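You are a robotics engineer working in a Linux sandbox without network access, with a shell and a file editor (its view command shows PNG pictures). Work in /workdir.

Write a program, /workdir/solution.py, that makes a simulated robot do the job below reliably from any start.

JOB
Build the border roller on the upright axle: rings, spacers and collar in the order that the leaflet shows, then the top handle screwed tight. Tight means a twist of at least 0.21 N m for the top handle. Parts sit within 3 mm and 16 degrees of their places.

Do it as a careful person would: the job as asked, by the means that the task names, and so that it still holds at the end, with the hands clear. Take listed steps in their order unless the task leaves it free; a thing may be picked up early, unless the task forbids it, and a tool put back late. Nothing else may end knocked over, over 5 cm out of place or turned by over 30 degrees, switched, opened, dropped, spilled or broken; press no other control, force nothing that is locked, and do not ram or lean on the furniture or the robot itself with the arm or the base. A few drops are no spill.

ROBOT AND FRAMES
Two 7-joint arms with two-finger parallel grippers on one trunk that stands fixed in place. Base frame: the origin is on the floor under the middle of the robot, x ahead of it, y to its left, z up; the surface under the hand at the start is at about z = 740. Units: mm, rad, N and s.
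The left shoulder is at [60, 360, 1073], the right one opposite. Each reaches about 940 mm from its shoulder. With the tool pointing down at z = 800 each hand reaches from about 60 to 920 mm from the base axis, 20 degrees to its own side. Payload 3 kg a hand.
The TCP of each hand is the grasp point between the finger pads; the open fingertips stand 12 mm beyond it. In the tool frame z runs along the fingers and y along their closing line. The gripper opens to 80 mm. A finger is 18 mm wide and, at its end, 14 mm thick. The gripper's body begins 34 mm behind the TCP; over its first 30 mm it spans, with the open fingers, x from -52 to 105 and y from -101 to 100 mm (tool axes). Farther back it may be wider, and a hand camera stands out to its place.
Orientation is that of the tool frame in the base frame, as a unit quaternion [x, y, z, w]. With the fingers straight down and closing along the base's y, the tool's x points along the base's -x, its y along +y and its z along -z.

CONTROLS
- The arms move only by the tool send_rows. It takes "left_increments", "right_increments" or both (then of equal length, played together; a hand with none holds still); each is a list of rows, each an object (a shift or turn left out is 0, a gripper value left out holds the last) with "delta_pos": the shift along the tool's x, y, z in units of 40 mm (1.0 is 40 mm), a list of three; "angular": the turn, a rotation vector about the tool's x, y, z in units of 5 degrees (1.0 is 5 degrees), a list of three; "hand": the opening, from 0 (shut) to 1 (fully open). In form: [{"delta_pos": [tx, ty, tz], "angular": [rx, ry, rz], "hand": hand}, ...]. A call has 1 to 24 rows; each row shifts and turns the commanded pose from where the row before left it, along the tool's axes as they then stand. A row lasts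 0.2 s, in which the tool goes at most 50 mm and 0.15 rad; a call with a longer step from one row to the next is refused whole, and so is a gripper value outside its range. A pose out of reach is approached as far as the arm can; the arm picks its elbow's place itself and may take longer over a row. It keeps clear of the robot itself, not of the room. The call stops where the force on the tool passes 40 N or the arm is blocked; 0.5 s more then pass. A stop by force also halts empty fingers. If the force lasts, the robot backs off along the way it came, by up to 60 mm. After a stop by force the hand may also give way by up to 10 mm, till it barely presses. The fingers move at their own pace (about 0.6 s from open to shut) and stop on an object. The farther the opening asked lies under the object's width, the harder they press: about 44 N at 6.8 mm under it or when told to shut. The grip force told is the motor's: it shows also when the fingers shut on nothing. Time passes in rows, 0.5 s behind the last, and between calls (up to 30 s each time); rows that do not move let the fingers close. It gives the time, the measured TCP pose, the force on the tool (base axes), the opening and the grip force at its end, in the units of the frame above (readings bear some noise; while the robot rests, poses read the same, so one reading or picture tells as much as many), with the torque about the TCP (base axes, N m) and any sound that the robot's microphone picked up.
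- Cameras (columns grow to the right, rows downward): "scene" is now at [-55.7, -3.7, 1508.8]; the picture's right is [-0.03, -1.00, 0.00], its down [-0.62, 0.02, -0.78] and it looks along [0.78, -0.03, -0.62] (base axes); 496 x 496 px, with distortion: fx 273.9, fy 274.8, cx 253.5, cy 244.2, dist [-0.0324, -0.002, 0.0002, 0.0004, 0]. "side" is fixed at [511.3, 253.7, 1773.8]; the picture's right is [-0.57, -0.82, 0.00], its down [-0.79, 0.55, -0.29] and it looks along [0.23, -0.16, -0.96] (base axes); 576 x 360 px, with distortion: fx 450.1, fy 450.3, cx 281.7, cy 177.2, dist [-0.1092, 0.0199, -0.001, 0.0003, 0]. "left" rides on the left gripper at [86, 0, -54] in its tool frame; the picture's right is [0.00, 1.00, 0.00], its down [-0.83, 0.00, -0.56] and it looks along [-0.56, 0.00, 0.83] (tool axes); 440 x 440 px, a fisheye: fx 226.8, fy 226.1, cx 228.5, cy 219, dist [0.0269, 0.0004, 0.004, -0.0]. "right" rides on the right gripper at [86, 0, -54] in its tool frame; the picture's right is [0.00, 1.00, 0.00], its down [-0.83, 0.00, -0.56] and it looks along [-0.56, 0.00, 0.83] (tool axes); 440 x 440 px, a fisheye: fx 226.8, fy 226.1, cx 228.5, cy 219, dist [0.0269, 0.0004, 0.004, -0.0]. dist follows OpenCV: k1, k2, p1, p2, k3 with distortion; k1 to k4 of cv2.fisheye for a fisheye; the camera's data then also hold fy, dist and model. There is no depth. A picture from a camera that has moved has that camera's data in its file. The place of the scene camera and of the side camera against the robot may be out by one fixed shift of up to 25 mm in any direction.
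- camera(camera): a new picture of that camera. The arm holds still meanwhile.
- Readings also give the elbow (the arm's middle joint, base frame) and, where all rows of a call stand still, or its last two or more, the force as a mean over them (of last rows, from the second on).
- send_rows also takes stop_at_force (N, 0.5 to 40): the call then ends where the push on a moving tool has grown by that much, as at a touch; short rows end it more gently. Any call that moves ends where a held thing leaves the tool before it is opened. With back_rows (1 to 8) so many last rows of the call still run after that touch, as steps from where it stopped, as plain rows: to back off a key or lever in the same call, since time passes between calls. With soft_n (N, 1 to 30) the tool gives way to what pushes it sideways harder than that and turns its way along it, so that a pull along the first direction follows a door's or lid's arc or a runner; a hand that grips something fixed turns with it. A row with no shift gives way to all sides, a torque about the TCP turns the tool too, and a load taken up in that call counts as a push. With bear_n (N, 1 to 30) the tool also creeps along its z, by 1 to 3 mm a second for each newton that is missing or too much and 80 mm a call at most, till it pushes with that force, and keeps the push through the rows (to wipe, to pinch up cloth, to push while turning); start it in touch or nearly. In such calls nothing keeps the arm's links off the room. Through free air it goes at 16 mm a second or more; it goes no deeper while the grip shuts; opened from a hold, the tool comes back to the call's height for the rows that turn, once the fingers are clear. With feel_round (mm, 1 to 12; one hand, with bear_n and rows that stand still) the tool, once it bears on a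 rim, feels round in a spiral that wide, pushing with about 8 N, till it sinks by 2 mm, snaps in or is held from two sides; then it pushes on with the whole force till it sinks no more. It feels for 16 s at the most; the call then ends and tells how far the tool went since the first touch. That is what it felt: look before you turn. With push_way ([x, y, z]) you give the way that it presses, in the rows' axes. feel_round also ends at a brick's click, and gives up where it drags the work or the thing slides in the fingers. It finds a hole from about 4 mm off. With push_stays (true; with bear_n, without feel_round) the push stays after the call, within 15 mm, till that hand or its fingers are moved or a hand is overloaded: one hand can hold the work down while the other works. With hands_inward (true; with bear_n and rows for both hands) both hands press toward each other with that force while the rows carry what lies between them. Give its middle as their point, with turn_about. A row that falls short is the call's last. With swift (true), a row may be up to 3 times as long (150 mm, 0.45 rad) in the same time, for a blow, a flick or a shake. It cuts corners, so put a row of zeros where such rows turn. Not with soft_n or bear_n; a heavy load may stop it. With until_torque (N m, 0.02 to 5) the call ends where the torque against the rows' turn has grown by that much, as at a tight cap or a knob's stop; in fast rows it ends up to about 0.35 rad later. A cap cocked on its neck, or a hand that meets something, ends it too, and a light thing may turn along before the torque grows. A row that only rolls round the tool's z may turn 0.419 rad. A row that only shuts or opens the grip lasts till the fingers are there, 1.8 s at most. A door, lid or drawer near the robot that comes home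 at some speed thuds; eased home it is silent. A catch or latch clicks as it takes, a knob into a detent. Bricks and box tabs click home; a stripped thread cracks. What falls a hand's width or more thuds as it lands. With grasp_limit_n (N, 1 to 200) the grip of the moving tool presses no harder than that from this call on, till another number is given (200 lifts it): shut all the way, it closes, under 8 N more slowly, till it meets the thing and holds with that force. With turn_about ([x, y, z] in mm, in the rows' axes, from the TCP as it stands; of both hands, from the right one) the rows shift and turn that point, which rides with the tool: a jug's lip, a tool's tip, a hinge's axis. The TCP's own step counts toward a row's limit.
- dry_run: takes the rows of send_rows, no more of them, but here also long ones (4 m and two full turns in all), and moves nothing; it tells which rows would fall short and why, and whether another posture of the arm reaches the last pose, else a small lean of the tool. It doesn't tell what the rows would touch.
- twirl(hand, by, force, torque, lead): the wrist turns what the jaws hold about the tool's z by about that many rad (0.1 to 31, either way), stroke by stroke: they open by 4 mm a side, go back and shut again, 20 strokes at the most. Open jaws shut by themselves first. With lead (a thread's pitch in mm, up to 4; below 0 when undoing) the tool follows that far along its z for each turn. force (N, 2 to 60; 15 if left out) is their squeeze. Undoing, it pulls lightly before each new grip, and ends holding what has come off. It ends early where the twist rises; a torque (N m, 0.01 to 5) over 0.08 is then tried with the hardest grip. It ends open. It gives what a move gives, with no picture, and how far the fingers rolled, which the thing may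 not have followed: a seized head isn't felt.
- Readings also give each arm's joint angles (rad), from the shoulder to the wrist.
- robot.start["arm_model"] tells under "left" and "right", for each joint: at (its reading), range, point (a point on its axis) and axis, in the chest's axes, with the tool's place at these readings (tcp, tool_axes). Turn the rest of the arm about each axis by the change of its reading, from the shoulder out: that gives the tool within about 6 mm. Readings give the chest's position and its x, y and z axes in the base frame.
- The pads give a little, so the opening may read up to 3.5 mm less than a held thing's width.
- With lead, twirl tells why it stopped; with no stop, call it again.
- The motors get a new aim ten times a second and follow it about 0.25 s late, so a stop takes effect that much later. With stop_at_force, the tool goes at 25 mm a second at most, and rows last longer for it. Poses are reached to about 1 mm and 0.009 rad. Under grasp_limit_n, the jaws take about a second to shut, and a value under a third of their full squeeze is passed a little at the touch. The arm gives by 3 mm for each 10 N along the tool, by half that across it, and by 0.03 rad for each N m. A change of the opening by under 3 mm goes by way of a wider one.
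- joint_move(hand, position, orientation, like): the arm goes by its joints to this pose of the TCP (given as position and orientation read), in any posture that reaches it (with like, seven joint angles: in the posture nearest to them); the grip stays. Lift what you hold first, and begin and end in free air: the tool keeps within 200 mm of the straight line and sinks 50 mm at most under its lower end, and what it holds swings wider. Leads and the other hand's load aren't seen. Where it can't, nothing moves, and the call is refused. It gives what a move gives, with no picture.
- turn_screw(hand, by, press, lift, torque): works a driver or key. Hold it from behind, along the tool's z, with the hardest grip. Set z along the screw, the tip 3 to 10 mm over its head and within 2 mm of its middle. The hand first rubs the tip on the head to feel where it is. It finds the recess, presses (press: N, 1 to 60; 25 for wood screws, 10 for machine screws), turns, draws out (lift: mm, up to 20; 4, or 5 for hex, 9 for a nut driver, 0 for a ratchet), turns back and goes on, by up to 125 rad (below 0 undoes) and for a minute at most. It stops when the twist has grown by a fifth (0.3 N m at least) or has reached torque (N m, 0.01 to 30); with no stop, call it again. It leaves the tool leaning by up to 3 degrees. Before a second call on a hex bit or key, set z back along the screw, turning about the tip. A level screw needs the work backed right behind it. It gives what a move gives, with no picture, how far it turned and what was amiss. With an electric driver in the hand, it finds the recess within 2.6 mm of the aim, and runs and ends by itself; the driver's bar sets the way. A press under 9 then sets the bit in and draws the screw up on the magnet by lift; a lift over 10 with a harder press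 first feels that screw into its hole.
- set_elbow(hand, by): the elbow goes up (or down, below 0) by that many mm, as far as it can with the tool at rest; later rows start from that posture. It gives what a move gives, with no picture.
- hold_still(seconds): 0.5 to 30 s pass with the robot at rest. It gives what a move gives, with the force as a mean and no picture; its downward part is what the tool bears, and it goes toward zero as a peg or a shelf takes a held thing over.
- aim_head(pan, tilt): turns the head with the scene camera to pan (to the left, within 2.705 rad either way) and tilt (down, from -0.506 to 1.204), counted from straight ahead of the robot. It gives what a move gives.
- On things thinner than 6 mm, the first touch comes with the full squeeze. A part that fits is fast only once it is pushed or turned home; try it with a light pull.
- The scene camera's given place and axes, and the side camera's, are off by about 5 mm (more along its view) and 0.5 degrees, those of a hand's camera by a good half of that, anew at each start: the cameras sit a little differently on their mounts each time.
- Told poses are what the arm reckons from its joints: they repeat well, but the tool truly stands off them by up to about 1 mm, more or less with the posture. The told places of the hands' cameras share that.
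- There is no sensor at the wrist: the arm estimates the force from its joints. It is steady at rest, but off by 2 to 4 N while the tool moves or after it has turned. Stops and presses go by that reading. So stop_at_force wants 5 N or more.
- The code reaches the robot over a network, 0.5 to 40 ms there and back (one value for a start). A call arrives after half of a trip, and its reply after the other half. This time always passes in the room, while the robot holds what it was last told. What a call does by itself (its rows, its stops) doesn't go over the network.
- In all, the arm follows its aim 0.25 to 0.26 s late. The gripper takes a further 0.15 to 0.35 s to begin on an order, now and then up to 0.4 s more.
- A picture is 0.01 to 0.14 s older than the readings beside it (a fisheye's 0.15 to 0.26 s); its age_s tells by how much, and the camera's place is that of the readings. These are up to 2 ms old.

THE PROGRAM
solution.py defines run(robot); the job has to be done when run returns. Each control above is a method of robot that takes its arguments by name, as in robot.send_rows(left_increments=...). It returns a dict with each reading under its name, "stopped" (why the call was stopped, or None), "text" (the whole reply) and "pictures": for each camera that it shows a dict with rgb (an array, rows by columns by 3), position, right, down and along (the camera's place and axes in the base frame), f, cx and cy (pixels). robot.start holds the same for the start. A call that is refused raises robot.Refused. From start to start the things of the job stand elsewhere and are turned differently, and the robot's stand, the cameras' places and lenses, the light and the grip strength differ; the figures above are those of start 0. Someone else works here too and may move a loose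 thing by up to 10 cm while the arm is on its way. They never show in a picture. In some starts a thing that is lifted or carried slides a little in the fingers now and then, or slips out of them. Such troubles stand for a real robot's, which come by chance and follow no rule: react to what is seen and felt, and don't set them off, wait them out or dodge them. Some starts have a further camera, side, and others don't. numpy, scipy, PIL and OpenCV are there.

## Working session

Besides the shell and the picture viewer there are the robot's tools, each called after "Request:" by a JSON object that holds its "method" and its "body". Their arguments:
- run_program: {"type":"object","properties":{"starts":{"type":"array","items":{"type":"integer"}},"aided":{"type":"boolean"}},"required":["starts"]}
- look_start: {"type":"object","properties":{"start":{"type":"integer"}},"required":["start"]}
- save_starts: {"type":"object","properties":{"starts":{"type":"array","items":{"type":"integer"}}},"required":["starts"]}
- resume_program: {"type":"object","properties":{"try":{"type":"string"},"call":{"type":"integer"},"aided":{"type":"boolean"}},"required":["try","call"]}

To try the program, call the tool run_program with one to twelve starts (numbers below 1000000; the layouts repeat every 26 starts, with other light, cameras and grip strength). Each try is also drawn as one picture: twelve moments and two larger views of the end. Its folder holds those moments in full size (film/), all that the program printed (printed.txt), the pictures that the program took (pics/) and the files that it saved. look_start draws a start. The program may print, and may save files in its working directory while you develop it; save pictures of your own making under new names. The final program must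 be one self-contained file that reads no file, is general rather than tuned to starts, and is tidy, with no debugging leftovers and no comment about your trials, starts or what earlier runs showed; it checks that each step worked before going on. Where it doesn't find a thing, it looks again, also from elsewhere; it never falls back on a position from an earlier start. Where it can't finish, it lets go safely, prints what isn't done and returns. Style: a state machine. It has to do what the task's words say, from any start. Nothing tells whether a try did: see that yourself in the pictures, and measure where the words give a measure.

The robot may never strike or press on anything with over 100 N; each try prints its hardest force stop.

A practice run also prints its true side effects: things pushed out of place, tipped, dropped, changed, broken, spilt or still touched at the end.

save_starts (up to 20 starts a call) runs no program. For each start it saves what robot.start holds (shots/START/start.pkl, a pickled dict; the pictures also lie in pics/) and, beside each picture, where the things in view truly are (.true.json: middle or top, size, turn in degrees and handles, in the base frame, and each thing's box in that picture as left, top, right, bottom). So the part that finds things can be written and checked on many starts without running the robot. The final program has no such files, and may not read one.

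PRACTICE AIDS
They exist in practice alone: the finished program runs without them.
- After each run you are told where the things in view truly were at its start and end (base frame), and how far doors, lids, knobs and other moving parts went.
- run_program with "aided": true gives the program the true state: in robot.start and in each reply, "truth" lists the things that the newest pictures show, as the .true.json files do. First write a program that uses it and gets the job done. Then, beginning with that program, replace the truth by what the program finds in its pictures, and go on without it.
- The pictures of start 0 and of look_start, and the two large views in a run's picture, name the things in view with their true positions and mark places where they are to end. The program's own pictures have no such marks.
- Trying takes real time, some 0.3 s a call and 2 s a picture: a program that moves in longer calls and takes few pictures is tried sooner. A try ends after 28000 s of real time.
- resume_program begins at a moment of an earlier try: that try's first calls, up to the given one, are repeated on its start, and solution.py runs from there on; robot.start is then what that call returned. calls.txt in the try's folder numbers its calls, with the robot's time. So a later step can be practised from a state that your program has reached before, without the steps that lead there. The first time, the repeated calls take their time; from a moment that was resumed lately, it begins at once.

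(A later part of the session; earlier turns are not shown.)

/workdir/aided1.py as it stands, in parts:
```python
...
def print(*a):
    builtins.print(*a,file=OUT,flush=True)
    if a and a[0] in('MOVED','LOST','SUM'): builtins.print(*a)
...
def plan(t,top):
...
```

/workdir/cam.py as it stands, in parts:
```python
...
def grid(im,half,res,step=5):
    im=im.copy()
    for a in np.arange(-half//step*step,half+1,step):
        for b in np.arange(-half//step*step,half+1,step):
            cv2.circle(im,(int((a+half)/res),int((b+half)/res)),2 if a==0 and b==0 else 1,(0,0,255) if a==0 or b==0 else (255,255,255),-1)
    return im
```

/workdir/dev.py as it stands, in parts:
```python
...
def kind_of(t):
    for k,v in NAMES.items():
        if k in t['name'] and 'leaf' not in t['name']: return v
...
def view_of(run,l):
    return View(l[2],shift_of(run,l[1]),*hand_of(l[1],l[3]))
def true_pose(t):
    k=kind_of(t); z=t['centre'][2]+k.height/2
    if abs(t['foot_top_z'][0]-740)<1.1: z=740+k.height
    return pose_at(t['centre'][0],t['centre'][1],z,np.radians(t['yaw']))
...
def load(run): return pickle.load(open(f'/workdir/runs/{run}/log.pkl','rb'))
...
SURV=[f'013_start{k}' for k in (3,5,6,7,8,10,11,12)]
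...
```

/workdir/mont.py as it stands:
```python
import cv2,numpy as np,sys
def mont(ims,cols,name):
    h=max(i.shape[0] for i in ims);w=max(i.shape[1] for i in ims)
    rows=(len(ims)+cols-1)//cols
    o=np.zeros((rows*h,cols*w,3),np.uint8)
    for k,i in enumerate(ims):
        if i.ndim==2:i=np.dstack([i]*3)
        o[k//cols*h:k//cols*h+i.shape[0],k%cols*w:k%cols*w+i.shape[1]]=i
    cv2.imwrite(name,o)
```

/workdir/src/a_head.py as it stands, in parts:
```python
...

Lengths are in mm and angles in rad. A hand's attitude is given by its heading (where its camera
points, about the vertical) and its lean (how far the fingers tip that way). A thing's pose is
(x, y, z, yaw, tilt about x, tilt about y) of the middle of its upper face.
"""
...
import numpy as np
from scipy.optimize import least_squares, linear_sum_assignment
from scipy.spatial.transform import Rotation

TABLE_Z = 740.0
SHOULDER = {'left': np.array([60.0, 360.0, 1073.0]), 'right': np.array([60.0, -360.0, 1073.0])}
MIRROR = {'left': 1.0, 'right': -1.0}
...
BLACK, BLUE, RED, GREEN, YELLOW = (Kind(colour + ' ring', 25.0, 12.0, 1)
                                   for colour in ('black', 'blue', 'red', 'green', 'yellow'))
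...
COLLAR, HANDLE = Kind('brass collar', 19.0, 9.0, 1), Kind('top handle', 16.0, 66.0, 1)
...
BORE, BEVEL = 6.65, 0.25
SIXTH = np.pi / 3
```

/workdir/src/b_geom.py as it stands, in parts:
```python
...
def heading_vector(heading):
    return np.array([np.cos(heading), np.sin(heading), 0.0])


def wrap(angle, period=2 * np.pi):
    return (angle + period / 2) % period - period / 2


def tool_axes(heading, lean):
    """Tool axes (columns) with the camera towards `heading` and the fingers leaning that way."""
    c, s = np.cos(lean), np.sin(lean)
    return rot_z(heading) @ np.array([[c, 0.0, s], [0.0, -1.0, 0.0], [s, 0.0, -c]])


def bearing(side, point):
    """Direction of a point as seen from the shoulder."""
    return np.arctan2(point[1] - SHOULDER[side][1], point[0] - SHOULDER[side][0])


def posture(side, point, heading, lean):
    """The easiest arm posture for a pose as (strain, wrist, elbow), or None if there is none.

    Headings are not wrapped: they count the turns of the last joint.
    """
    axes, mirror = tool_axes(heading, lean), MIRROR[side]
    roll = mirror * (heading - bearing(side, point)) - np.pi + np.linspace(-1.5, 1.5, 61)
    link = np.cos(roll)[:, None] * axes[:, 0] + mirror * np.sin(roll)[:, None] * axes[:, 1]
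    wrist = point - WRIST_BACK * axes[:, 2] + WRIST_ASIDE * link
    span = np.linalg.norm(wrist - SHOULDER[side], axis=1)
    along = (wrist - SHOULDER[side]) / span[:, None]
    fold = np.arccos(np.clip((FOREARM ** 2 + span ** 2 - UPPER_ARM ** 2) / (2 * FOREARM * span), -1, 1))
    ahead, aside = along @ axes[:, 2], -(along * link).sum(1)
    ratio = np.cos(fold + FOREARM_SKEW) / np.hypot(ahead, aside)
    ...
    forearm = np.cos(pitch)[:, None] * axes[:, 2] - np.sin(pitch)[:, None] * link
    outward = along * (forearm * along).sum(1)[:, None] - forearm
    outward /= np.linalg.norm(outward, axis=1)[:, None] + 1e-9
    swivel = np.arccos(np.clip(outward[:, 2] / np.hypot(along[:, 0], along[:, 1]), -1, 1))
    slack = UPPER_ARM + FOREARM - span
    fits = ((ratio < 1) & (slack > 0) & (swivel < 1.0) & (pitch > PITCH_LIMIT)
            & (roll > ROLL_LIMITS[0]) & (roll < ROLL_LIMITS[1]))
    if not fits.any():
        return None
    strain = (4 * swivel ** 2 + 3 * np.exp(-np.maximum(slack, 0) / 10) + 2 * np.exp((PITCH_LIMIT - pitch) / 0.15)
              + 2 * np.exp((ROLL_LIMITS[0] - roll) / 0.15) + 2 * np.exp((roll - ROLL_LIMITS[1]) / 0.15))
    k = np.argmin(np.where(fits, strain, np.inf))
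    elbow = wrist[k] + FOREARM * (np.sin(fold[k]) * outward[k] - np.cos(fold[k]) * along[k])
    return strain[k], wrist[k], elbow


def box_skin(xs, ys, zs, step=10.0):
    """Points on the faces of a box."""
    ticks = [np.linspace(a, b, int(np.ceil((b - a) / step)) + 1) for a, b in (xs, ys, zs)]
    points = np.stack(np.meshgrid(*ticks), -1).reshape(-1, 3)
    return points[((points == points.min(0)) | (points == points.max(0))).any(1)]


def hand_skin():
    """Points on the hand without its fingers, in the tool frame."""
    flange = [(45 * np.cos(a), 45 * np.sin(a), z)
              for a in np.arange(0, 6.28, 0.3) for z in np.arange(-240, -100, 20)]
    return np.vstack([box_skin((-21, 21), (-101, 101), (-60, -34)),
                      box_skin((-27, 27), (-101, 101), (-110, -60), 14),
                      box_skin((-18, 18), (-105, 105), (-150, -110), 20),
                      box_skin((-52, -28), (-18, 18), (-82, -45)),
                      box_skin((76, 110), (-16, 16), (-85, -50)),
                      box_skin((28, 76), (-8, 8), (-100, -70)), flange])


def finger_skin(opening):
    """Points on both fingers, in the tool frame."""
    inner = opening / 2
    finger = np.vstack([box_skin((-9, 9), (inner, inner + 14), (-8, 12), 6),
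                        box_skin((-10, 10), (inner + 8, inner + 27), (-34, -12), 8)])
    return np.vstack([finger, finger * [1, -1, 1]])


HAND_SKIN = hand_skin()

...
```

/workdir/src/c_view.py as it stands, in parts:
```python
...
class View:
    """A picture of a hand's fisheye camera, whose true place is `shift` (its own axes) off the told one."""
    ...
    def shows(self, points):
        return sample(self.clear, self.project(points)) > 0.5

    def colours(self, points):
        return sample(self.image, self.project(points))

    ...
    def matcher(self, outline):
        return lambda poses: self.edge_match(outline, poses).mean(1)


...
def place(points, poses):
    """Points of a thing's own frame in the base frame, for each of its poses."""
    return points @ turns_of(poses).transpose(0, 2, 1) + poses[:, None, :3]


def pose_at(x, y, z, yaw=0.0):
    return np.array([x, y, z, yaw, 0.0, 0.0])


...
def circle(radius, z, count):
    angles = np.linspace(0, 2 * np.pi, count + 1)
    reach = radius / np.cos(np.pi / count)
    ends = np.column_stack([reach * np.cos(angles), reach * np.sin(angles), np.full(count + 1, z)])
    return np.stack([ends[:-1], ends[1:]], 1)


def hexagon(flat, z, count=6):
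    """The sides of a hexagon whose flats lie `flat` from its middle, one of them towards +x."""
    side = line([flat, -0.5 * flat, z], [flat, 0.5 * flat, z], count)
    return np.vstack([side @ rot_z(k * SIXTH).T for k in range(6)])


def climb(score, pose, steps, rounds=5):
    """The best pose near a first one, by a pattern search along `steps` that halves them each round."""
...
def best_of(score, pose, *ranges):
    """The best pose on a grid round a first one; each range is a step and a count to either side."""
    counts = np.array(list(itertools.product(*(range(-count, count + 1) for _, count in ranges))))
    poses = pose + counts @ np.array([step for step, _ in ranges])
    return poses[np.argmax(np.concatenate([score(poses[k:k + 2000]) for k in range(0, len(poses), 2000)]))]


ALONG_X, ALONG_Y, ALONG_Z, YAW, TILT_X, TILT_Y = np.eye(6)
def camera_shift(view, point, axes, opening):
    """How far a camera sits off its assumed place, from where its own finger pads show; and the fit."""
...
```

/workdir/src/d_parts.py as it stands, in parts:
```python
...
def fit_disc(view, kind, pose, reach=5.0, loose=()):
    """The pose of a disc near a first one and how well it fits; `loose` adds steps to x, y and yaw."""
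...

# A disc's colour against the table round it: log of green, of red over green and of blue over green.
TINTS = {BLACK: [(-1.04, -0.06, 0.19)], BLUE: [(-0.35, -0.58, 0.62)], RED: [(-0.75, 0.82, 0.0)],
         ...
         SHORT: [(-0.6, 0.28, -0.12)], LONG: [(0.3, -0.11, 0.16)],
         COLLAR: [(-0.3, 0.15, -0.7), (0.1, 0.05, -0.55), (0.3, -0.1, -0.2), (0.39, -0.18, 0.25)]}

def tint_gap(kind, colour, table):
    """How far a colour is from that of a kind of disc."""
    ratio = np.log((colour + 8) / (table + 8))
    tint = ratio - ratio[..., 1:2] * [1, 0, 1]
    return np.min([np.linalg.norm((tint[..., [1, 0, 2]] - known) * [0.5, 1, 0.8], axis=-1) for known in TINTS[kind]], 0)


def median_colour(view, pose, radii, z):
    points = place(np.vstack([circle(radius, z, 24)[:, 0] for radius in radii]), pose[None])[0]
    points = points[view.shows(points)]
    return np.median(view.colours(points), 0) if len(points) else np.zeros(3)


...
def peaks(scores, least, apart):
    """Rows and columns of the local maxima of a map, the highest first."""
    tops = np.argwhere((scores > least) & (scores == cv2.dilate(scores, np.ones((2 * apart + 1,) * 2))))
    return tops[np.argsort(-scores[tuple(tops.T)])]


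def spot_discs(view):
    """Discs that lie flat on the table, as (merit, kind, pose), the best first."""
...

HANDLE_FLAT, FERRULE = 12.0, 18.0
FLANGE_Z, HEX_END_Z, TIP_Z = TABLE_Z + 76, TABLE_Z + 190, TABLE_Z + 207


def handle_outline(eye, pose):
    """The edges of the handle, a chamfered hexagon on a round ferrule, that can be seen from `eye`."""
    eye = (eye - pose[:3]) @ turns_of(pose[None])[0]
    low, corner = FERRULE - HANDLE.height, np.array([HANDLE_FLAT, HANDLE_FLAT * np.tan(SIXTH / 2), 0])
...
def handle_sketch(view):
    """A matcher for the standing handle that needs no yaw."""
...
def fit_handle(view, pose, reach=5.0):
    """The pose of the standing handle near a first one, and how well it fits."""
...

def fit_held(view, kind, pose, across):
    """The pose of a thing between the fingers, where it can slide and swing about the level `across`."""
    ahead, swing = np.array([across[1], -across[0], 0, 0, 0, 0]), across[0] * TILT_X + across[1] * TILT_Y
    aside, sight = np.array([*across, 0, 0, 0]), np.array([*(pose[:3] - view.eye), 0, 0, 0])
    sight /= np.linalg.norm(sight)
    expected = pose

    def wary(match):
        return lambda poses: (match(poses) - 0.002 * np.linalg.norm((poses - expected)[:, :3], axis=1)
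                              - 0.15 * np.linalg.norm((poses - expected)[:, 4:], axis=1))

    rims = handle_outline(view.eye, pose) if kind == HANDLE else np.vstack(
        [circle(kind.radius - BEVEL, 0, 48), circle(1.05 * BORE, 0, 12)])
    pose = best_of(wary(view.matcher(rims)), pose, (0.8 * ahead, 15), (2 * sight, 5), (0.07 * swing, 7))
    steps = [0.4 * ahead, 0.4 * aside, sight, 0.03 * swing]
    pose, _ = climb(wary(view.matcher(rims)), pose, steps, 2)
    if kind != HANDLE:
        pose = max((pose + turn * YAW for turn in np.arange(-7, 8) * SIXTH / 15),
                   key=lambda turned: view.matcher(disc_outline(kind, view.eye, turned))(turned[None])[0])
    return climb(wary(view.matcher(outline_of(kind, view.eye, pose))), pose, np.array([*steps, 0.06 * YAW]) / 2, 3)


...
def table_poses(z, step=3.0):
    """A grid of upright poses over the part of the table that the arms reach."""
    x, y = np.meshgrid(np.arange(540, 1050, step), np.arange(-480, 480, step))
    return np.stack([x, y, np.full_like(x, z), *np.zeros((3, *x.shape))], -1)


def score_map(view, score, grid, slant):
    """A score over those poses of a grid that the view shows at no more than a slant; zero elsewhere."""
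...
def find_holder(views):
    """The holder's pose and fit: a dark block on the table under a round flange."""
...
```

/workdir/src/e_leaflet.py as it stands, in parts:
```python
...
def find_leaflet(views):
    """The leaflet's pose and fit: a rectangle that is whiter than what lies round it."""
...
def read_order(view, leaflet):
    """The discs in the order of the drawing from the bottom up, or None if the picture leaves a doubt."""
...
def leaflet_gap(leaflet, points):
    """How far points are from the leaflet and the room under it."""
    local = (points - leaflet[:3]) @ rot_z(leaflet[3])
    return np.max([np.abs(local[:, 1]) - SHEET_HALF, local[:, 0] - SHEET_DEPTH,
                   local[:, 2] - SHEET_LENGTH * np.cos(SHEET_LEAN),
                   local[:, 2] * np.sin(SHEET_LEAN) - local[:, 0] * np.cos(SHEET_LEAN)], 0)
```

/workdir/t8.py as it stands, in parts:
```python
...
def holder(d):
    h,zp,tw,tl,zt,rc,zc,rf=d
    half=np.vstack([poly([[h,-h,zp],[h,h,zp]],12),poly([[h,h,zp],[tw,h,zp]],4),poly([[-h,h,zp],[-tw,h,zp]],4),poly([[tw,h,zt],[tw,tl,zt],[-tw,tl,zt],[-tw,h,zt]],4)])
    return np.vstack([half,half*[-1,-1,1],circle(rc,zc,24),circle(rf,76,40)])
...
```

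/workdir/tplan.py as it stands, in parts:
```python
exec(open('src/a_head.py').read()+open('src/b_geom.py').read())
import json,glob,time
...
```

View /workdir/v/a.png

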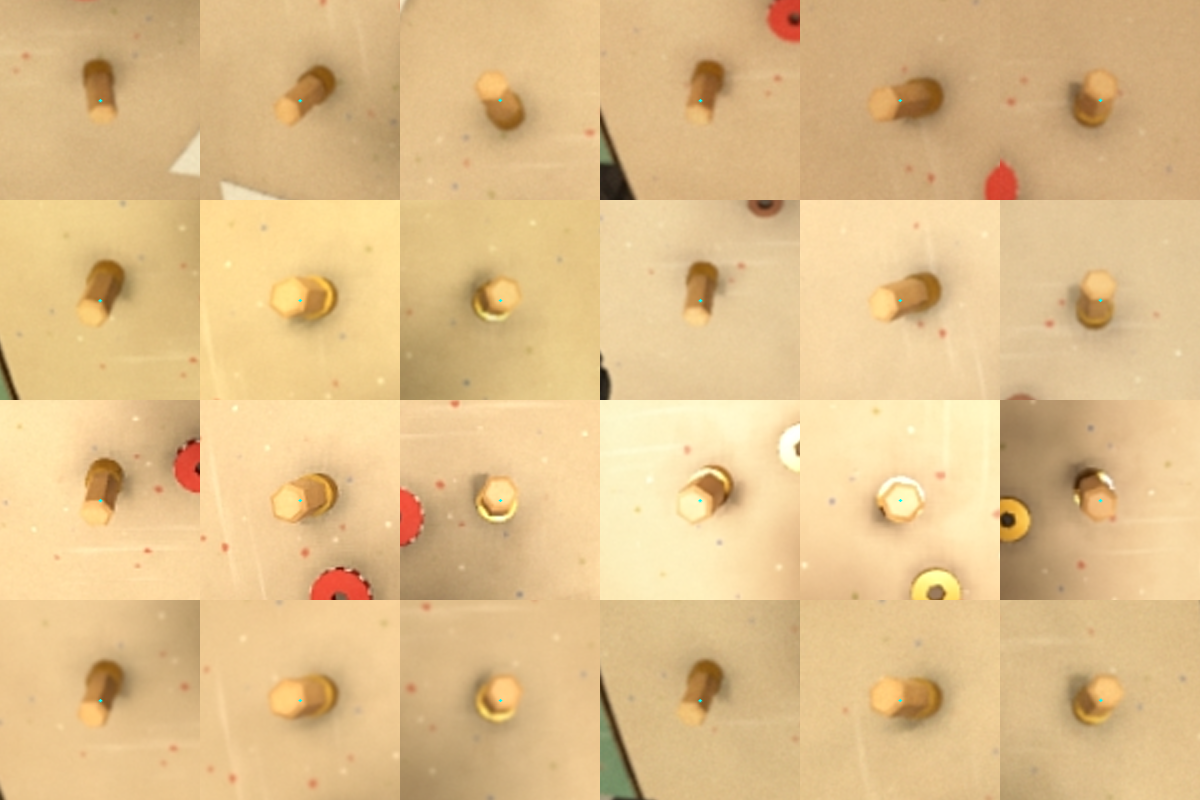

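```bash
cd /workdir && cat >> src/d_parts.py <<'E'


def fit_tip(view, tip):
    """The pose of the axle's tip near a first one, seen from about straight above, and the fit."""
    score = view.matcher(np.vstack([circle(3.1, 0, 18), hexagon(5.9, HEX_END_Z - TIP_Z, 3)]))
    pose = best_of(score, tip, (0.4 * ALONG_X, 10), (0.4 * ALONG_Y, 10))
    return climb(score, pose, [0.2 * ALONG_X, 0.2 * ALONG_Y], 2)
E
cat > t18.py <<'E'
from dev import *
for run in SURV:
    L=load(run); o=[]
    for side in ('left','right'):
        S=[l for l in L if l[1]==side]
        for i in (8,9,10):
            v=view_of(run,S[i]); p,f=fit_tip(v,pose_at(778.5,8.5,TIP_Z,0.5*np.pi*0+np.radians(-90)))
            p2,f2=fit_tip(v,pose_at(778.5,8.5,TIP_Z,0))
            o.append('%5.1f %5.1f %.2f/%.2f'%(p[0]-777,p[1]-10,f,f2))
    print(run[4:],' | '.join(o))
E
python t18.py
cat > t19.py <<'E'
from dev import *
def side_tint(view,pose):
    e=view.eye-pose[:3]; a=np.arctan2(e[1],e[0])
    pts=np.array([pose[:3]+12*heading_vector(a+b)+[0,0,z] for b in (-0.5,0,0.5) for z in (-15,-25,-35,-42)])
    c=np.median(view.colours(pts),0); t=median_colour(view,pose,[45,55,65],-66)
    r=np.log((c+8)/(t+8)); return np.array([r[1],r[0]-r[1],r[2]-r[1]])
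for run in SURV:
    L=load(run); S=[l for l in L if l[1]=='right']
    for i in (2,3,4,5,6):
        l=S[i]; v=view_of(run,l); T=[t for t in sum((x[4] for x in L),[]) if 'top handle' in t['name']][0]; p=true_pose(T)
        t0=time.time(); grid=table_poses(TABLE_Z+66,4.0)
        sc=score_map(v,handle_sketch(v),grid,1.6); o=[]
        for spot in peaks(sc,0.15,6)[:6]:
            q=grid[tuple(spot)]
            sight=np.linspace(q[:3]-[0,0,33],v.eye,40)
            if np.hypot(sight[:,0]-777,sight[:,1]-10)[sight[:,2]<950].min()<50: continue
            q,f=fit_handle(v,q,4); d=np.hypot(*(q-p)[:2])
            o.append((d<8,round(float(sc[tuple(spot)]),2),round(f,2),side_tint(v,q)))
        d=p[:3]-v.eye
        print(run[9:],i,'sl%.1f'%(np.hypot(*d[:2])/-d[2]),int(v.shows(p[:3])),'T',[x[1:] for x in o if x[0]][:1],'F',sorted([x[1:] for x in o if not x[0]],key=lambda x:-x[1])[:1],'%.1fs'%(time.time()-t0))
E
python t19.py | sed 's/np.float..//g; s/array//g'
```

```text
start3   0.8   1.0 0.83/0.66 |   0.8   1.0 0.83/0.65 |   0.5   0.9 0.80/0.62 |   0.1   0.7 0.83/0.68 |   0.1   0.7 0.83/0.68 |   0.0   1.0 0.86/0.68
start5   0.2   0.8 0.72/0.60 |   0.3   0.8 0.71/0.59 |   0.0   0.7 0.71/0.62 |   0.3   1.0 0.76/0.64 |   0.3   1.0 0.73/0.62 |   0.2   1.0 0.73/0.63
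start6  -0.5   0.3 0.86/0.67 |  -0.5   0.3 0.86/0.67 |  -0.4   0.3 0.78/0.64 |  -0.6  -0.1 0.85/0.68 |  -0.6  -0.1 0.85/0.68 |  -0.4   0.2 0.85/0.67
start7  -0.2   1.1 0.85/0.66 |  -0.2   1.0 0.85/0.68 |   0.0   1.1 0.84/0.67 |  -0.2   0.0 0.68/0.60 |  -0.1   0.0 0.70/0.61 |   0.4   0.1 0.69/0.64
start8  -0.3   0.1 0.80/0.63 |  -0.3   0.0 0.80/0.63 |  -0.4   0.0 0.79/0.65 |  -0.7   1.3 0.83/0.64 |  -0.7   1.1 0.84/0.65 |  -0.7   0.9 0.85/0.68
start10  -0.2  -0.3 0.83/0.67 |  -0.2  -0.3 0.83/0.67 |  -0.2  -0.1 0.78/0.62 |  -1.0   1.1 0.67/0.60 |  -1.0   1.1 0.66/0.61 |  -0.5   1.2 0.67/0.57
start11   0.3  -0.6 0.86/0.67 |   0.3  -0.6 0.86/0.69 |   0.1  -0.1 0.84/0.66 |   1.0  -1.0 0.82/0.68 |   1.0  -1.0 0.83/0.68 |   1.1  -1.0 0.87/0.68
start12  -0.4   0.3 0.73/0.62 |  -0.4   0.3 0.73/0.62 |  -0.2   0.1 0.71/0.64 |  -0.3  -1.1 0.83/0.69 |  -0.3  -1.1 0.83/0.68 |   0.0  -1.1 0.86/0.68
3 2 sl0.6 1 T [(0.42, (0.41), ([-0.39,  0.17, -0.3 ], dtype=float32))] F [(0.44, (0.35), ([-0.39,  0.11, -0.01], dtype=float32))] 0.8s
3 3 sl0.6 1 T [(0.44, (0.41), ([-0.41,  0.18, -0.31], dtype=float32))] F [(0.47, (0.35), ([-0.27,  0.03,  0.  ], dtype=float32))] 0.7s
3 4 sl0.6 1 T [(0.45, (0.41), ([-0.4 ,  0.17, -0.3 ], dtype=float32))] F [(0.48, (0.35), ([-0.27,  0.04,  0.01], dtype=float32))] 0.8s
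3 5 sl0.3 1 T [(0.45, (0.47), ([-0.29,  0.16, -0.31], dtype=float32))] F [(0.42, (0.33), ([-0.83,  0.89, -0.02], dtype=float32))] 0.7s
3 6 sl0.6 1 T [(0.4, (0.47), ([-0.74,  0.25, -0.33], dtype=float32))] F [(0.39, (0.56), ([ 0.27, -0.07,  0.14], dtype=float32))] 0.6s
5 2 sl0.4 1 T [(0.36, (0.44), ([-0.57,  0.22, -0.33], dtype=float32))] F [(0.5, (0.56), ([-0.43,  0.14,  0.01], dtype=float32))] 0.7s
5 3 sl0.4 1 T [(0.37, (0.44), ([-0.59,  0.24, -0.33], dtype=float32))] F [(0.49, (0.56), ([-0.45,  0.16, -0.03], dtype=float32))] 0.8s
5 4 sl0.4 1 T [(0.35, (0.44), ([-0.58,  0.24, -0.32], dtype=float32))] F [(0.51, (0.56), ([-0.46,  0.18, -0.04], dtype=float32))] 0.7s
5 5 sl0.3 1 T [(0.38, (0.39), ([-0.59,  0.21, -0.38], dtype=float32))] F [(0.42, (0.33), ([-0.79,  0.86, -0.01], dtype=float32))] 0.7s
5 6 sl0.9 1 T [(0.45, (0.43), ([-0.69,  0.24, -0.33], dtype=float32))] F [(0.38, (0.55), ([ 0.27, -0.07,  0.14], dtype=float32))] 0.6s
6 2 sl0.2 1 T [(0.41, (0.41), ([-0.6 ,  0.18, -0.43], dtype=float32))] F [(0.38, (0.28), ([-0.5 , -0.62,  0.64], dtype=float32))] 0.8s
6 3 sl0.2 1 T [(0.39, (0.45), ([-0.63,  0.18, -0.4 ], dtype=float32))] F [(0.4, (0.28), ([-0.75,  0.84,  0.  ], dtype=float32))] 0.8s
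6 4 sl0.2 1 T [(0.39, (0.45), ([-0.61,  0.17, -0.4 ], dtype=float32))] F [(0.4, (0.29), ([-0.75,  0.84,  0.01], dtype=float32))] 0.8s
6 5 sl0.3 1 T [] F [(0.4, (0.33), ([-0.2 , -0.01, -0.01], dtype=float32))] 0.5s
6 6 sl0.8 1 T [] F [(0.51, (0.43), ([ 0.33, -0.11,  0.12], dtype=float32))] 0.7s
7 2 sl0.5 1 T [(0.42, (0.44), ([-0.43,  0.18, -0.34], dtype=float32))] F [(0.5, (0.41), ([-0.53,  0.21, -0.05], dtype=float32))] 0.8s
7 3 sl0.5 1 T [(0.46, (0.48), ([-0.38,  0.17, -0.32], dtype=float32))] F [(0.52, (0.43), ([-0.51,  0.17, -0.06], dtype=float32))] 0.8s
7 4 sl0.5 1 T [(0.46, (0.49), ([-0.39,  0.17, -0.33], dtype=float32))] F [(0.51, (0.43), ([-0.52,  0.18, -0.07], dtype=float32))] 0.8s
7 5 sl0.2 1 T [(0.45, (0.48), ([-0.61,  0.19, -0.37], dtype=float32))] F [(0.46, (0.42), ([-0.5 ,  0.22, -0.04], dtype=float32))] 0.7s
7 6 sl0.8 1 T [(0.52, (0.43), ([-0.68,  0.21, -0.33], dtype=float32))] F [(0.52, (0.48), ([ 0.4 , -0.11,  0.14], dtype=float32))] 0.7s
8 2 sl0.2 1 T [(0.43, (0.49), ([-0.43,  0.11, -0.28], dtype=float32))] F [(0.55, (0.39), ([-0.61,  0.19, -0.03], dtype=float32))] 0.8s
8 3 sl0.2 1 T [(0.49, (0.48), ([-0.33,  0.13, -0.34], dtype=float32))] F [(0.55, (0.38), ([-0.59,  0.19, -0.05], dtype=float32))] 0.8s
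8 4 sl0.2 1 T [(0.5, (0.47), ([-0.33,  0.13, -0.32], dtype=float32))] F [(0.56, (0.39), ([-0.57,  0.17, -0.05], dtype=float32))] 0.9s
8 5 sl0.2 1 T [] F [(0.44, (0.4), ([-0.42,  0.04, -0.02], dtype=float32))] 0.7s
8 6 sl0.7 1 T [(0.49, (0.5), ([-0.7 ,  0.24, -0.3 ], dtype=float32))] F [(0.38, (0.34), ([-0.12, -0.05,  0.07], dtype=float32))] 0.9s
10 2 sl0.3 1 T [(0.4, (0.41), ([-0.57,  0.18, -0.26], dtype=float32))] F [(0.36, (0.29), ([-0.26,  0.02,  0.03], dtype=float32))] 0.9s
10 3 sl0.3 1 T [(0.39, (0.39), ([-0.57,  0.18, -0.26], dtype=float32))] F [(0.38, (0.28), ([-0.11, -0.03,  0.02], dtype=float32))] 0.9s
10 4 sl0.3 1 T [(0.4, (0.4), ([-0.58,  0.18, -0.26], dtype=float32))] F [(0.33, (0.29), ([ 0.28,  0.09, -0.59], dtype=float32))] 0.9s
10 5 sl0.6 0 T [(0.35, (0.5), ([-0.59,  0.19, -0.3 ], dtype=float32))] F [(0.42, (0.3), ([-0.87,  0.87,  0.02], dtype=float32))] 0.4s
10 6 sl0.8 0 T [] F [(0.46, (0.34), ([ 0.2 , -0.14,  0.17], dtype=float32))] 0.6s
11 2 sl0.2 1 T [(0.49, (0.49), ([-0.37,  0.14, -0.38], dtype=float32))] F [(0.41, (0.32), ([-0.77,  0.85,  0.01], dtype=float32))] 0.8s
11 3 sl0.2 1 T [(0.47, (0.49), ([-0.38,  0.14, -0.42], dtype=float32))] F [(0.42, (0.29), ([-0.77,  0.84,  0.02], dtype=float32))] 0.8s
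11 4 sl0.2 1 T [(0.46, (0.5), ([-0.38,  0.14, -0.41], dtype=float32))] F [(0.42, (0.29), ([-0.78,  0.85,  0.03], dtype=float32))] 0.7s
11 5 sl0.2 1 T [] F [(0.41, (0.31), ([-0.85,  0.88,  0.  ], dtype=float32))] 0.5s
11 6 sl0.8 1 T [(0.47, (0.44), ([-0.75,  0.23, -0.34], dtype=float32))] F [(0.47, (0.45), ([-0.46,  0.16, -0.03], dtype=float32))] 0.8s
12 2 sl0.3 1 T [(0.39, (0.46), ([-0.61,  0.2 , -0.35], dtype=float32))] F [(0.43, (0.31), ([-0.74,  0.86, -0.02], dtype=float32))] 0.7s
12 3 sl0.3 1 T [(0.38, (0.47), ([-0.57,  0.18, -0.35], dtype=float32))] F [(0.43, (0.31), ([-0.75,  0.85, -0.01], dtype=float32))] 0.6s
12 4 sl0.3 1 T [(0.39, (0.47), ([-0.58,  0.18, -0.36], dtype=float32))] F [(0.44, (0.31), ([-0.75,  0.85, -0.01], dtype=float32))] 0.7s
12 5 sl0.3 1 T [(0.34, (0.34), ([-0.62,  0.19, -0.29], dtype=float32))] F [(0.44, (0.35), ([-0.81,  0.83,  0.05], dtype=float32))] 0.4s
12 6 sl0.9 1 T [(0.49, (0.4), ([-0.69,  0.22, -0.32], dtype=float32))] F [(0.48, (0.36), ([-0.34, -0.58,  0.64], dtype=float32))] 0.7s
```

```bash
cd /workdir && python - <<'E'
import re
def sub(f,a,b,n=1):
    s=open(f).read(); assert s.count(a)>=1,(f,a); open(f,'w').write(s.replace(a,b) if n==0 else s.replace(a,b,n))
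sub('src/a_head.py',"from scipy.optimize import least_squares, linear_sum_assignment\n","")
sub('src/a_head.py',"SIXTH = np.pi / 3\n","""HANDLE_FLAT, FERRULE = 12.0, 18.0
FLANGE_Z, HEX_END_Z, TIP_Z = TABLE_Z + 76, TABLE_Z + 190, TABLE_Z + 207
SIXTH, DEGREE = np.pi / 3, np.pi / 180
UP = np.array([0.0, 0.0, 1.0])


""")
sub('src/d_parts.py',"""HANDLE_FLAT, FERRULE = 12.0, 18.0
FLANGE_Z, HEX_END_Z, TIP_Z = TABLE_Z + 76, TABLE_Z + 190, TABLE_Z + 207


""","")
s=open('src/b_geom.py').read()
i=s.index('def hand_skin'); j=s.index('def finger_skin'); k=s.index('HAND_SKIN = hand_skin()')
s=s[:i]+s[j:k]+'''# The gripper's body, its plug, the camera and its bracket, as spans along the tool's x, y and z.
HAND_BOXES = np.array([[(-21, 21), (-101, 101), (-60, -34)], [(-27, 27), (-101, 101), (-110, -60)],
                       [(-18, 18), (-105, 105), (-150, -110)], [(-40, 40), (-40, 40), (-240, -100)],
                       [(-52, -28), (-18, 18), (-82, -45)], [(76, 110), (-16, 16), (-85, -50)],
                       [(28, 76), (-8, 8), (-100, -70)]], float)
HAND_SKIN = np.vstack([box_skin(*box, 10 if box[2, 1] > -55 else 20) for box in HAND_BOXES])


def lowest_over_axle(lean, ahead):
    """How low the TCP may go with the axle between the fingers and `ahead` of it, the hand clear of the tip."""
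    zs = np.arange(TIP_Z, FLANGE_Z, -2.0)
    radii, lowest = np.where(zs > HEX_END_Z, 4.0, 7.0), TIP_Z
    while lowest > FLANGE_Z:
        axle = (ahead * heading_vector(0) + (zs - lowest + 2)[:, None] * UP) @ tool_axes(0, lean)
        outside = np.maximum(HAND_BOXES[..., 0] - axle[:, None], axle[:, None] - HAND_BOXES[..., 1]).clip(0)
        if (np.linalg.norm(outside, axis=2).min(1) - radii).min() < 1.5:
            break
        lowest -= 2
    return lowest


class Obstacles:
    """Upright posts (x, y, radius, top) and the leaflet, each with all the room below it."""

    def __init__(self, posts, leaflet):
        self.posts, self.leaflet = np.array(posts, float).reshape(-1, 4), leaflet

    def gap(self, points):
        """How far the nearest of some points is from the obstacles."""
        aside = np.hypot(points[:, None, 0] - self.posts[:, 0], points[:, None, 1] - self.posts[:, 1])
        aside, above = aside - self.posts[:, 2], points[:, None, 2] - self.posts[:, 3]
        gap = np.where((aside > 0) & (above > 0), np.hypot(aside, above), np.maximum(aside, above)).min(initial=1e3)
        return gap if self.leaflet is None else min(gap, leaflet_gap(self.leaflet, points).min())

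    def room(self, side, stance, opening):
        """The least room round the fingers, and round the hand and forearm, at a stance."""
        point, axes = stance[:3], tool_axes(*stance[3:])
        skin = point + HAND_SKIN @ axes.T
        fingers, hand = self.gap(point + finger_skin(opening) @ axes.T), min(self.gap(skin), skin[:, 2].min() - TABLE_Z)
        strain, wrist, elbow = posture(side, stance)
        if strain == np.inf:
            return fingers, hand
        limb = wrist + np.linspace(0, 0.8, 9)[:, None] * (elbow - wrist)
        inward = MIRROR[side] * np.cross(wrist - elbow, UP)
        inward /= np.linalg.norm(inward)
        return fingers, min(hand, self.gap(np.vstack([limb + k * inward for k in (-15, 30, 80)])) - 62)
'''
s=s.replace('''def posture(side, point, heading, lean):
    """The easiest arm posture for a pose as (strain, wrist, elbow), or None if there is none.

    Headings are not wrapped: they count the turns of the last joint.
    """
    axes, mirror''','''def posture(side, stance):
    """The easiest arm posture for a stance as (strain, wrist, elbow); out of reach the strain is infinite.

    Headings are not wrapped: they count the turns of the last joint.
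    """
    point, (heading, lean) = stance[:3], stance[3:]
    axes, mirror''').replace("        return None\n    strain","        return np.inf, None, None\n    strain")
open('src/b_geom.py','w').write(s)
sub('src/a_head.py','''Lengths are in mm and angles in rad. A hand's attitude is given by its heading (where its camera
points, about the vertical) and its lean (how far the fingers tip that way). A thing's pose is
(x, y, z, yaw, tilt about x, tilt about y) of the middle of its upper face.''','''Lengths are in mm and angles in rad. A hand's stance is (x, y, z, heading, lean): its TCP, the side
on which its camera stands out, and how far the fingers tip that way. A thing's pose is
(x, y, z, yaw, tilt about x, tilt about y) of the middle of its upper face.''')
sub('src/d_parts.py',"""(0.39, -0.18, 0.25)]}""","""(0.39, -0.18, 0.25)],
         HANDLE: [(-0.4, 0.16, -0.33), (-0.65, 0.22, -0.33)]}""")
sub('src/d_parts.py',"# A disc's colour against","# A part's colour against")
sub('src/d_parts.py','that of a kind of disc','that of a kind of part')
sub('src/d_parts.py','''def fit_held(''','''def fit_standing(view, kind, pose, reach):
    return fit_handle(view, pose, reach) if kind == HANDLE else fit_disc(view, kind, pose, reach)


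def spot_handle(view):
    """What looks like the standing handle, as (merit, kind, pose), the best first."""
    grid, sightings = table_poses(TABLE_Z + HANDLE.height, 4.0), []
    for spot in peaks(score_map(view, handle_sketch(view), grid, 1.4), 0.25, 3)[:30]:
        pose = grid[tuple(spot)]
        facing = np.arctan2(view.eye[1] - pose[1], view.eye[0] - pose[0])
        flank = np.array([pose[:3] + HANDLE_FLAT * heading_vector(facing + aside) - depth * UP
                          for aside in (-0.5, 0, 0.5) for depth in (15, 25, 35, 42)])
        gap = tint_gap(HANDLE, np.median(view.colours(flank), 0), median_colour(view, pose, (45, 55, 65), -HANDLE.height))
        if gap < 0.16:
            pose, fit = fit_handle(view, pose, 6.0)
            sightings.append((fit + 0.1 - gap, HANDLE, pose))
    return sorted(sightings, key=lambda sighting: -sighting[0])


def fit_held(''')
sub('src/d_parts.py','''    x, y = np.meshgrid(np.arange(540, 1050, step), np.arange(-480, 480, step))''','''    x, y = np.meshgrid(np.arange(540, 1050, step), np.arange(-520, 520, step))''')
E
cat > src/f_arm.py <<'E'


# ---------------------------------------------------------------- the arms

def stance_at(point, heading, lean):
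    return np.array([*point, heading, lean])


def raised(stance, height):
    return stance + np.array([0, 0, height, 0, 0])


def legs(start, goal, step, turn=0.14):
    """Stances along a straight line, the first left out, no more than a step and a turn apart."""
    count = int(np.ceil(max(1, np.linalg.norm((goal - start)[:3]) / step, np.hypot(*(goal - start)[3:]) / turn)))
    return np.linspace(start, goal, count + 1)[1:]


class Arm:
    """One arm. Rows count from the commanded pose, so that is what `stance` and `axes` keep."""

    def __init__(self, robot, side):
        self.robot, self.side, self.mirror, self.reading = robot, side, MIRROR[side], robot.start
        self.camera_shifts = []
        self.adopt(bearing(side, self.told('position')) + self.mirror * (self.told('joint angles')[6] + np.pi))

    def told(self, name):
        return np.array(self.reading[f'{self.side}_{name}'])

    def measured(self):
        return self.told('position'), Rotation.from_quat(self.told('orientation')).as_matrix()

    @property
    def width(self):
        return float(self.told('gripper_width'))

    def adopt(self, near):
        """Take the measured pose for the commanded one, as the robot does after a stop; its heading is `near` one."""
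        point, self.axes = self.measured()
        self.stance = stance_at(point, near + wrap(np.arctan2(self.axes[0, 1], -self.axes[1, 1]) - near),
                                np.arctan2(self.axes[2, 0], -self.axes[2, 2]))

    def send(self, rows, **options):
        self.reading = self.robot.send_rows(**{self.side + '_increments': rows}, **options)
        return not self.reading['stopped']

    def follow(self, stances, opening=None, touching=False, **stops):
        """Pass through some stances, a row each, and tell whether the hand got to the last."""
        for batch in np.array_split(stances, -(-len(stances) // 24)):
            rows, halfway = [], (self.stance[3] + batch[-1, 3]) / 2
            for stance in batch:
                axes = tool_axes(*stance[3:])
                rows.append({'delta_pos': ((stance - self.stance)[:3] @ self.axes / 40).tolist(),
                             'angular': (Rotation.from_matrix(self.axes.T @ axes).as_rotvec() / (5 * DEGREE)).tolist()})
                self.stance, self.axes = stance, axes
            if opening is not None:
                rows[0]['hand'] = opening / 80
            arrived = self.send(rows, **stops)
            lag = self.told('position') - self.stance[:3]
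            if not arrived or (not touching and np.linalg.norm(lag) > 5):
                self.adopt(halfway)
                return False
        if not touching and not stops:
            self.stance = self.stance + np.array([*lag / 2, 0, 0])
        return True

    def move(self, stance, step=40.0, **options):
        return self.follow(legs(self.stance, stance, step), **options)

    def feel(self, stance, step=3.0, force=7.0):
        """Go slowly, and stop at a touch."""
        return self.move(stance, step, stop_at_force=force)

    def rise_to(self, z):
        return self.move(raised(self.stance, max(0.0, z - self.stance[2])), 20.0)

    def grip(self, opening, **options):
        self.send([{'hand': opening / 80}], **options)

    def look(self):
        """A view of the hand's camera; the first ones with open fingers also tell how the camera sits."""
        self.reading = self.robot.hold_still(seconds=0.5)
        picture, hand = self.robot.camera(camera=self.side)['pictures'][self.side], (*self.measured(), self.width)
        if self.width > 78 and len(self.camera_shifts) < 7:
            shift, fit = camera_shift(View(picture, np.zeros(3), *hand), *hand)
            self.camera_shifts += [shift] * (fit > 0.55)
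        return View(picture, np.median(self.camera_shifts or [np.zeros(3)], 0), *hand)

    def travel(self, goal, obstacles, floor=TIP_Z + 60, load=None, opening=None):
        """Go to a stance at a height of `floor`, rising on the way where something needs more room.

        The wrist makes its large turns upright, at a place where it is free to. `load` is points of
        a held thing in the tool frame.
        """
        corners = [raised(self.stance, max(0.0, floor - self.stance[2]))]
        twists = [self.mirror * (stance[3] - bearing(self.side, stance)) for stance in (self.stance, goal)]
        if max(twists) > 100 * DEGREE and abs(twists[0] - twists[1]) > 60 * DEGREE:
            stage = np.array([700.0, self.mirror * 270.0, floor])
            corners += [stance_at(stage, bearing(self.side, stage) + self.mirror * twist, 0.0)
                        for twist in np.clip(twists, -10 * DEGREE, 280 * DEGREE)]
        corners.append(raised(goal, floor - goal[2]))
        step = 40.0 if load is None else 25.0

        def cramped(stance):
            fingers, hand = obstacles.room(self.side, stance, max(self.width, opening or 0))
            if load is not None:
                fingers = min(fingers, obstacles.gap(stance[:3] + load @ tool_axes(*stance[3:]).T))
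            return min(fingers, hand) < 18

        way, extra = list(legs(self.stance, corners[0], 20.0)), 0.0
        for stance in np.vstack([legs(a, b, step) for a, b in zip(corners, corners[1:])]):
            while stance[2] + extra < TIP_Z + 120 and cramped(raised(stance, extra)):
                extra += 20.0
                way.append(raised(way[-1], 20.0))
            way.append(raised(stance, extra))
        return self.follow(np.vstack([way, legs(way[-1], goal, step)]), opening)
E
cat > src/g_table.py <<'E'


# ---------------------------------------------------------------- what lies where, and how to take it

Part = namedtuple('Part', 'kind pose trust')


def apart(a, b):
    return np.hypot(a[0] - b[0], a[1] - b[1])


class Table:
    """What the pictures have shown of the holder, the leaflet and the loose parts, and what is on the axle."""

    def __init__(self):
        self.holder, self.leaflet, self.parts, self.stack = None, None, [], []

    @property
    def stack_top(self):
        return FLANGE_Z + sum(kind.height for kind in self.stack)

    def fixtures(self):
        """The holder and its axle as posts."""
        if self.holder is None:
            return []
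        feet = np.array([[24, 24, 0], [24, -24, 0], [-24, 24, 0], [-24, -24, 0], [0, 47, 0], [0, -47, 0]])
        return ([(x, y, 17, TABLE_Z + 10) for x, y, _ in place(feet, self.holder[None])[0]]
                + [(*self.holder[:2], radius, top) for radius, top in
                   ((38, TABLE_Z + 8), (33, TABLE_Z + 52), (26, self.stack_top), (8, TIP_Z))])

    def obstacles(self, without=None):
        return Obstacles(self.fixtures() + [(*part.pose[:2], part.kind.radius, part.pose[2])
                                            for part in self.parts if part is not without], self.leaflet)

    def loose(self, kind):
        """The parts of a kind, the surest first."""
        return sorted((part for part in self.parts if part.kind == kind), key=lambda part: -part.trust)

    def part_at(self, pose):
        return min((part for part in self.parts if apart(part.pose, pose) < 22),
                   key=lambda part: apart(part.pose, pose), default=None)

    def remove(self, gone):
        self.parts = [part for part in self.parts if part is not gone]

    def sightings(self, view):
        """The loose parts that a view shows, without what only looks like one."""
        def behind(posts, leaflet, pose):
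            return Obstacles(posts, leaflet).gap(np.linspace(pose[:3], view.eye, 60))

        def post(part):
            return [(*part.pose[:2], part.kind.radius, part.pose[2] + 1)]

        seen = [Part(kind, pose, merit) for merit, kind, pose in spot_discs(view) + spot_handle(view)
                if merit > 0.36 and behind(self.fixtures(), self.leaflet, pose) > 5]
        discs = [part for part in seen if part.kind != HANDLE]
        handles = [part for part in seen if part.kind == HANDLE
                   and all(disc.trust < 0.52 or behind(post(part), None, disc.pose) > -6 for disc in discs)][:1]
        return handles + [disc for disc in discs if all(behind(post(part), None, disc.pose) > 0 for part in handles)]

    def in_plain_view(self, view, part):
        others = [post for post in self.obstacles(part).posts if post[3] > TABLE_Z + 30]
        rim = place(circle(part.kind.radius + 5, 0, 8)[:, 0], part.pose[None])[0]
        return (apart(part.pose, view.eye) < 0.8 * (view.eye[2] - part.pose[2]) and view.shows(rim).all()
                and Obstacles(others, self.leaflet).gap(np.linspace(rim, view.eye, 40).reshape(-1, 3)) > 3)

    def note(self, view):
        """Bring the list of loose parts up to date with a view."""
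        seen = [part._replace(trust=part.trust - np.linalg.norm(part.pose[:3] - view.eye) / 2000)
                for part in self.sightings(view)]
        for old in list(self.parts):
            new = next((part for part in seen if apart(part.pose, old.pose) < 22), None)
            if new is None:
                if old.kind != HANDLE and self.in_plain_view(view, old):
                    self.remove(old)
            elif new.trust > old.trust - 0.1 or self.in_plain_view(view, new) and new.kind == old.kind:
                self.remove(old)
            else:
                seen = [part for part in seen if part is not new]
        self.parts += seen


def jaw_opening(kind):
    return 2 * (HANDLE_FLAT + 2 if kind == HANDLE else kind.radius) + 14


def grasp_stance(part, heading, lean):
    """The stance that takes the handle by its flats, or a disc with the fingertips just over the table."""
    if part.kind == HANDLE:
        return stance_at(part.pose[:3] - 16 * UP, heading + wrap(part.pose[3] + SIXTH / 2 - heading, SIXTH), lean)
    ahead = 9 * np.cos(lean) - 12 * np.sin(lean) - 5 * np.cos(2 * lean)
    point = part.pose[:3] + ahead * heading_vector(heading)
    return stance_at([*point[:2], TABLE_Z + 1.5 + 9 * np.sin(lean) + 12 * np.cos(lean)], heading, lean)


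def grasp_cost(table, part, side, stance):
    """How awkward a grasp is; infinite where the arm can't take it or would touch something else."""
    fingers, hand = table.obstacles(part).room(side, stance, jaw_opening(part.kind))
    if fingers < 1.5 or hand < 3:
        return np.inf
    return posture(side, stance)[0] + 3 * np.exp((2 - fingers) / 4) + 3 * np.exp((4 - hand) / 6)


def plan_grasp(table, part):
    """The best grasp of a part as (cost, side, stance), or None. More lean lets a disc down farther."""
    options = []
    for lean in np.arange(10, 46, 5) * DEGREE:
        if part.kind == HANDLE:
            bother = ((lean / DEGREE - 20) / 15) ** 2
        else:
            held = grasp_stance(part, 0.0, lean)
            foot = lowest_over_axle(lean, part.pose[0] - held[0]) - held[2] + TABLE_Z
            bother = ((lean / DEGREE - 30) / 15) ** 2 + max(0.0, foot - table.stack_top - 65) / 6
        for side, twist in itertools.product(SHOULDER, np.arange(-60, 330, 60 if part.kind == HANDLE else 6) * DEGREE):
            stance = grasp_stance(part, bearing(side, part.pose) + MIRROR[side] * twist, lean)
            extra = bother + 2 * (twist > 2) + max(0.0, -MIRROR[side] * stance[1] - 60) / 40
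            options.append((posture(side, stance)[0] + extra, extra, side, stance))
    best = (np.inf, None, None)
    for least, extra, side, stance in sorted(options, key=lambda option: option[0]):
        if least >= best[0]:
            break
        best = min(best, (grasp_cost(table, part, side, stance) + extra, side, stance), key=lambda plan: plan[0])
    return best if best[0] < np.inf else None
E
sed -i 's/\[a-f\]_/[a-g]_/' dev.py
cat > t20.py <<'E'
from dev import *
for l in (10,20,25,30,35,40,45):
    p=Part(BLACK,pose_at(700,0,752),1); g=grasp_stance(p,0,l*DEGREE); print(l,'ahead %.1f'%(700-g[0]),'tcp',lowest_over_axle(l*DEGREE,700-g[0]),'foot %.0f'%(lowest_over_axle(l*DEGREE,700-g[0])-g[2]+740),end=' | ')
print()
for run in SURV:
    L=load(run); t0=time.time()
    V=[view_of(run,[l for l in L if l[1]==s][i]) for s in ('left','right') for i in (3,5,6)]
    T=Table(); T.leaflet,f1=find_leaflet(V); T.holder,f2=find_holder(V)
    for v in V: T.note(v)
    truth={}
    for l in L:
        for t in l[4]:
            if kind_of(t): truth[tuple(t['centre'])]=t
    o=[]; used=[]
    for t in truth.values():
        p=T.part_at(true_pose(t))
        if p is None or p.kind!=kind_of(t): o.append(('MISS',t['name'][:12],t['centre'][:2],p and p.kind.name))
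        else:
            used.append(p)
            if apart(p.pose,t['centre'])>4: o.append(('off',p.kind.name,round(apart(p.pose,t['centre']))))
    o+=[('FALSE',p.kind.name,p.pose[:2].round(),round(p.trust,2)) for p in T.parts if not any(p is u for u in used)]
    t1=time.time(); C=[plan_grasp(T,p) for p in used]
    print(run[4:],len(truth),'%.2f %.2f'%(f1,f2),o,'mintrust %.2f'%min(p.trust for p in used),'%.1fs %.1fs'%(t1-t0,time.time()-t1),[None if (r:=read_order(v,T.leaflet)) is None else ''.join(k.name[0] for k in r) for v in V])
    print('   ',[c and (c[1][0],round(c[0],1),round(c[2][4]/DEGREE),round(MIRROR[c[1]]*(c[2][3]-bearing(c[1],c[2]))/DEGREE)) for c in C])
E
python t20.py | sed 's/np.float..//g; s/array//g'
```

```text
10 ahead -2.1 tcp 919.0 foot 904 | 20 ahead -0.5 tcp 917.0 foot 901 | 25 ahead 0.1 tcp 917.0 foot 901 | 30 ahead 0.7 tcp 915.0 foot 899 | 35 ahead 1.2 tcp 913.0 foot 897 | 40 ahead 1.7 tcp 895.0 foot 879 | 45 ahead 2.1 tcp 855.0 foot 839 | 
start3 11 0.70 0.57 [] mintrust 0.31 8.0s 1.5s [None, 'bsblrlgsyb', None, None, None, None]
    [('l', (0.8), 40, 54), ('r', (0.8), 40, 72), ('l', (0.8), 40, 42), ('l', (0.8), 40, 72), ('r', (0.8), 40, 48), ('r', (2.3), 40, -18), ('l', (1.3), 40, -18), ('l', (0.9), 40, 0), ('l', (0.8), 40, 114), ('r', (1.1), 40, 60), ('r', (3.3), 30, -19)]
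start5 11 0.77 0.59 [] mintrust 0.29 7.5s 1.5s ['bsblrlgsyb', 'bsblrlgsyb', 'bsblrlgsyb', None, None, None]
    [('l', (0.8), 40, 48), ('r', (0.9), 40, 42), ('r', (0.8), 40, 78), ('l', (0.8), 40, 90), ('r', (0.8), 40, 30), ('r', (3.1), 40, 282), ('l', (0.8), 40, 90), ('l', (1.3), 40, -12), ('l', (0.8), 40, 84), ('r', (0.8), 40, 72), ('r', (0.2), 20, 6)]
start6 11 0.70 0.57 [('off', 'short brown spacer', 4)] mintrust 0.20 6.8s 1.7s [None, 'bsblrlgsyb', None, None, None, None]
    [('l', (0.8), 40, 66), ('r', (0.8), 40, 60), ('r', (0.8), 40, 48), ('l', (1.6), 40, -30), ('r', (1.0), 40, 6), ('r', (3.3), 30, 60), ('l', (1.1), 40, -18), ('l', (1.1), 40, 12), ('l', (0.8), 40, 96), ('r', (0.8), 40, 114), ('r', (0.0), 20, 49)]
start7 11 0.74 0.59 [] mintrust 0.30 7.5s 1.6s [None, 'bsblrlgsyb', None, None, None, None]
    [('l', (0.8), 40, 60), ('r', (0.8), 40, 48), ('r', (0.8), 40, 60), ('l', (0.8), 40, 30), ('r', (0.9), 40, 102), ('r', (1.4), 40, 12), ('l', (0.8), 40, 60), ('l', (2.4), 40, -30), ('l', (0.8), 40, 72), ('r', (0.8), 40, 114), ('r', (0.6), 25, 28)]
start8 11 0.69 0.58 [] mintrust 0.30 7.6s 1.6s [None, 'bsblrlgsyb', None, None, None, None]
    [('l', (0.9), 40, 54), ('r', (0.8), 40, 78), ('r', (0.8), 40, 48), ('l', (0.8), 40, 6), ('r', (0.8), 40, 60), ('r', (3.6), 40, 36), ('l', (0.8), 40, 84), ('l', (0.8), 40, 30), ('l', (0.9), 40, 54), ('r', (1.3), 40, 48), ('r', (0.0), 20, 29)]
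start10 11 0.73 0.57 [('off', 'black ring', 4), ('off', 'short brown spacer', 4), ('off', 'yellow ring', 4)] mintrust 0.28 7.8s 1.9s [None, 'bsblrlgsyb', None, None, None, None]
    [('l', (1.1), 40, 48), ('r', (0.8), 40, 102), ('r', (0.8), 40, 48), ('l', (0.8), 40, 36), ('r', (0.8), 40, 30), ('r', (0.8), 40, 24), ('r', (0.8), 40, 72), ('l', (0.8), 40, 60), ('l', (0.8), 40, 84), ('r', (1.3), 40, 54), ('r', (0.0), 20, 74)]
start11 11 0.70 0.57 [('off', 'black ring', 4)] mintrust 0.27 8.1s 1.6s [None, 'bsblrlgsyb', None, None, None, None]
    [('l', (0.9), 40, 60), ('r', (2.3), 40, -6), ('r', (0.8), 40, 66), ('l', (0.8), 40, 54), ('r', (0.8), 40, 42), ('r', (0.8), 40, 78), ('l', (0.8), 40, 84), ('l', (0.9), 40, 6), ('l', (0.8), 40, 90), ('r', (0.8), 40, 108), ('r', (0.0), 20, 25)]
start12 11 0.72 0.59 [('off', 'short brown spacer', 5)] mintrust 0.26 7.5s 1.5s [None, 'bsblrlgsyb', None, None, None, None]
    [('l', (0.8), 40, 66), ('r', (0.8), 40, 90), ('r', (1.1), 40, -18), ('l', (0.8), 40, 108), ('r', (0.9), 40, 48), ('r', (1.4), 40, -6), ('l', (0.8), 40, 78), ('l', (2.6), 40, -12), ('l', (0.8), 40, 66), ('r', (0.8), 40, 66), ('r', (0.0), 20, 25)]
```

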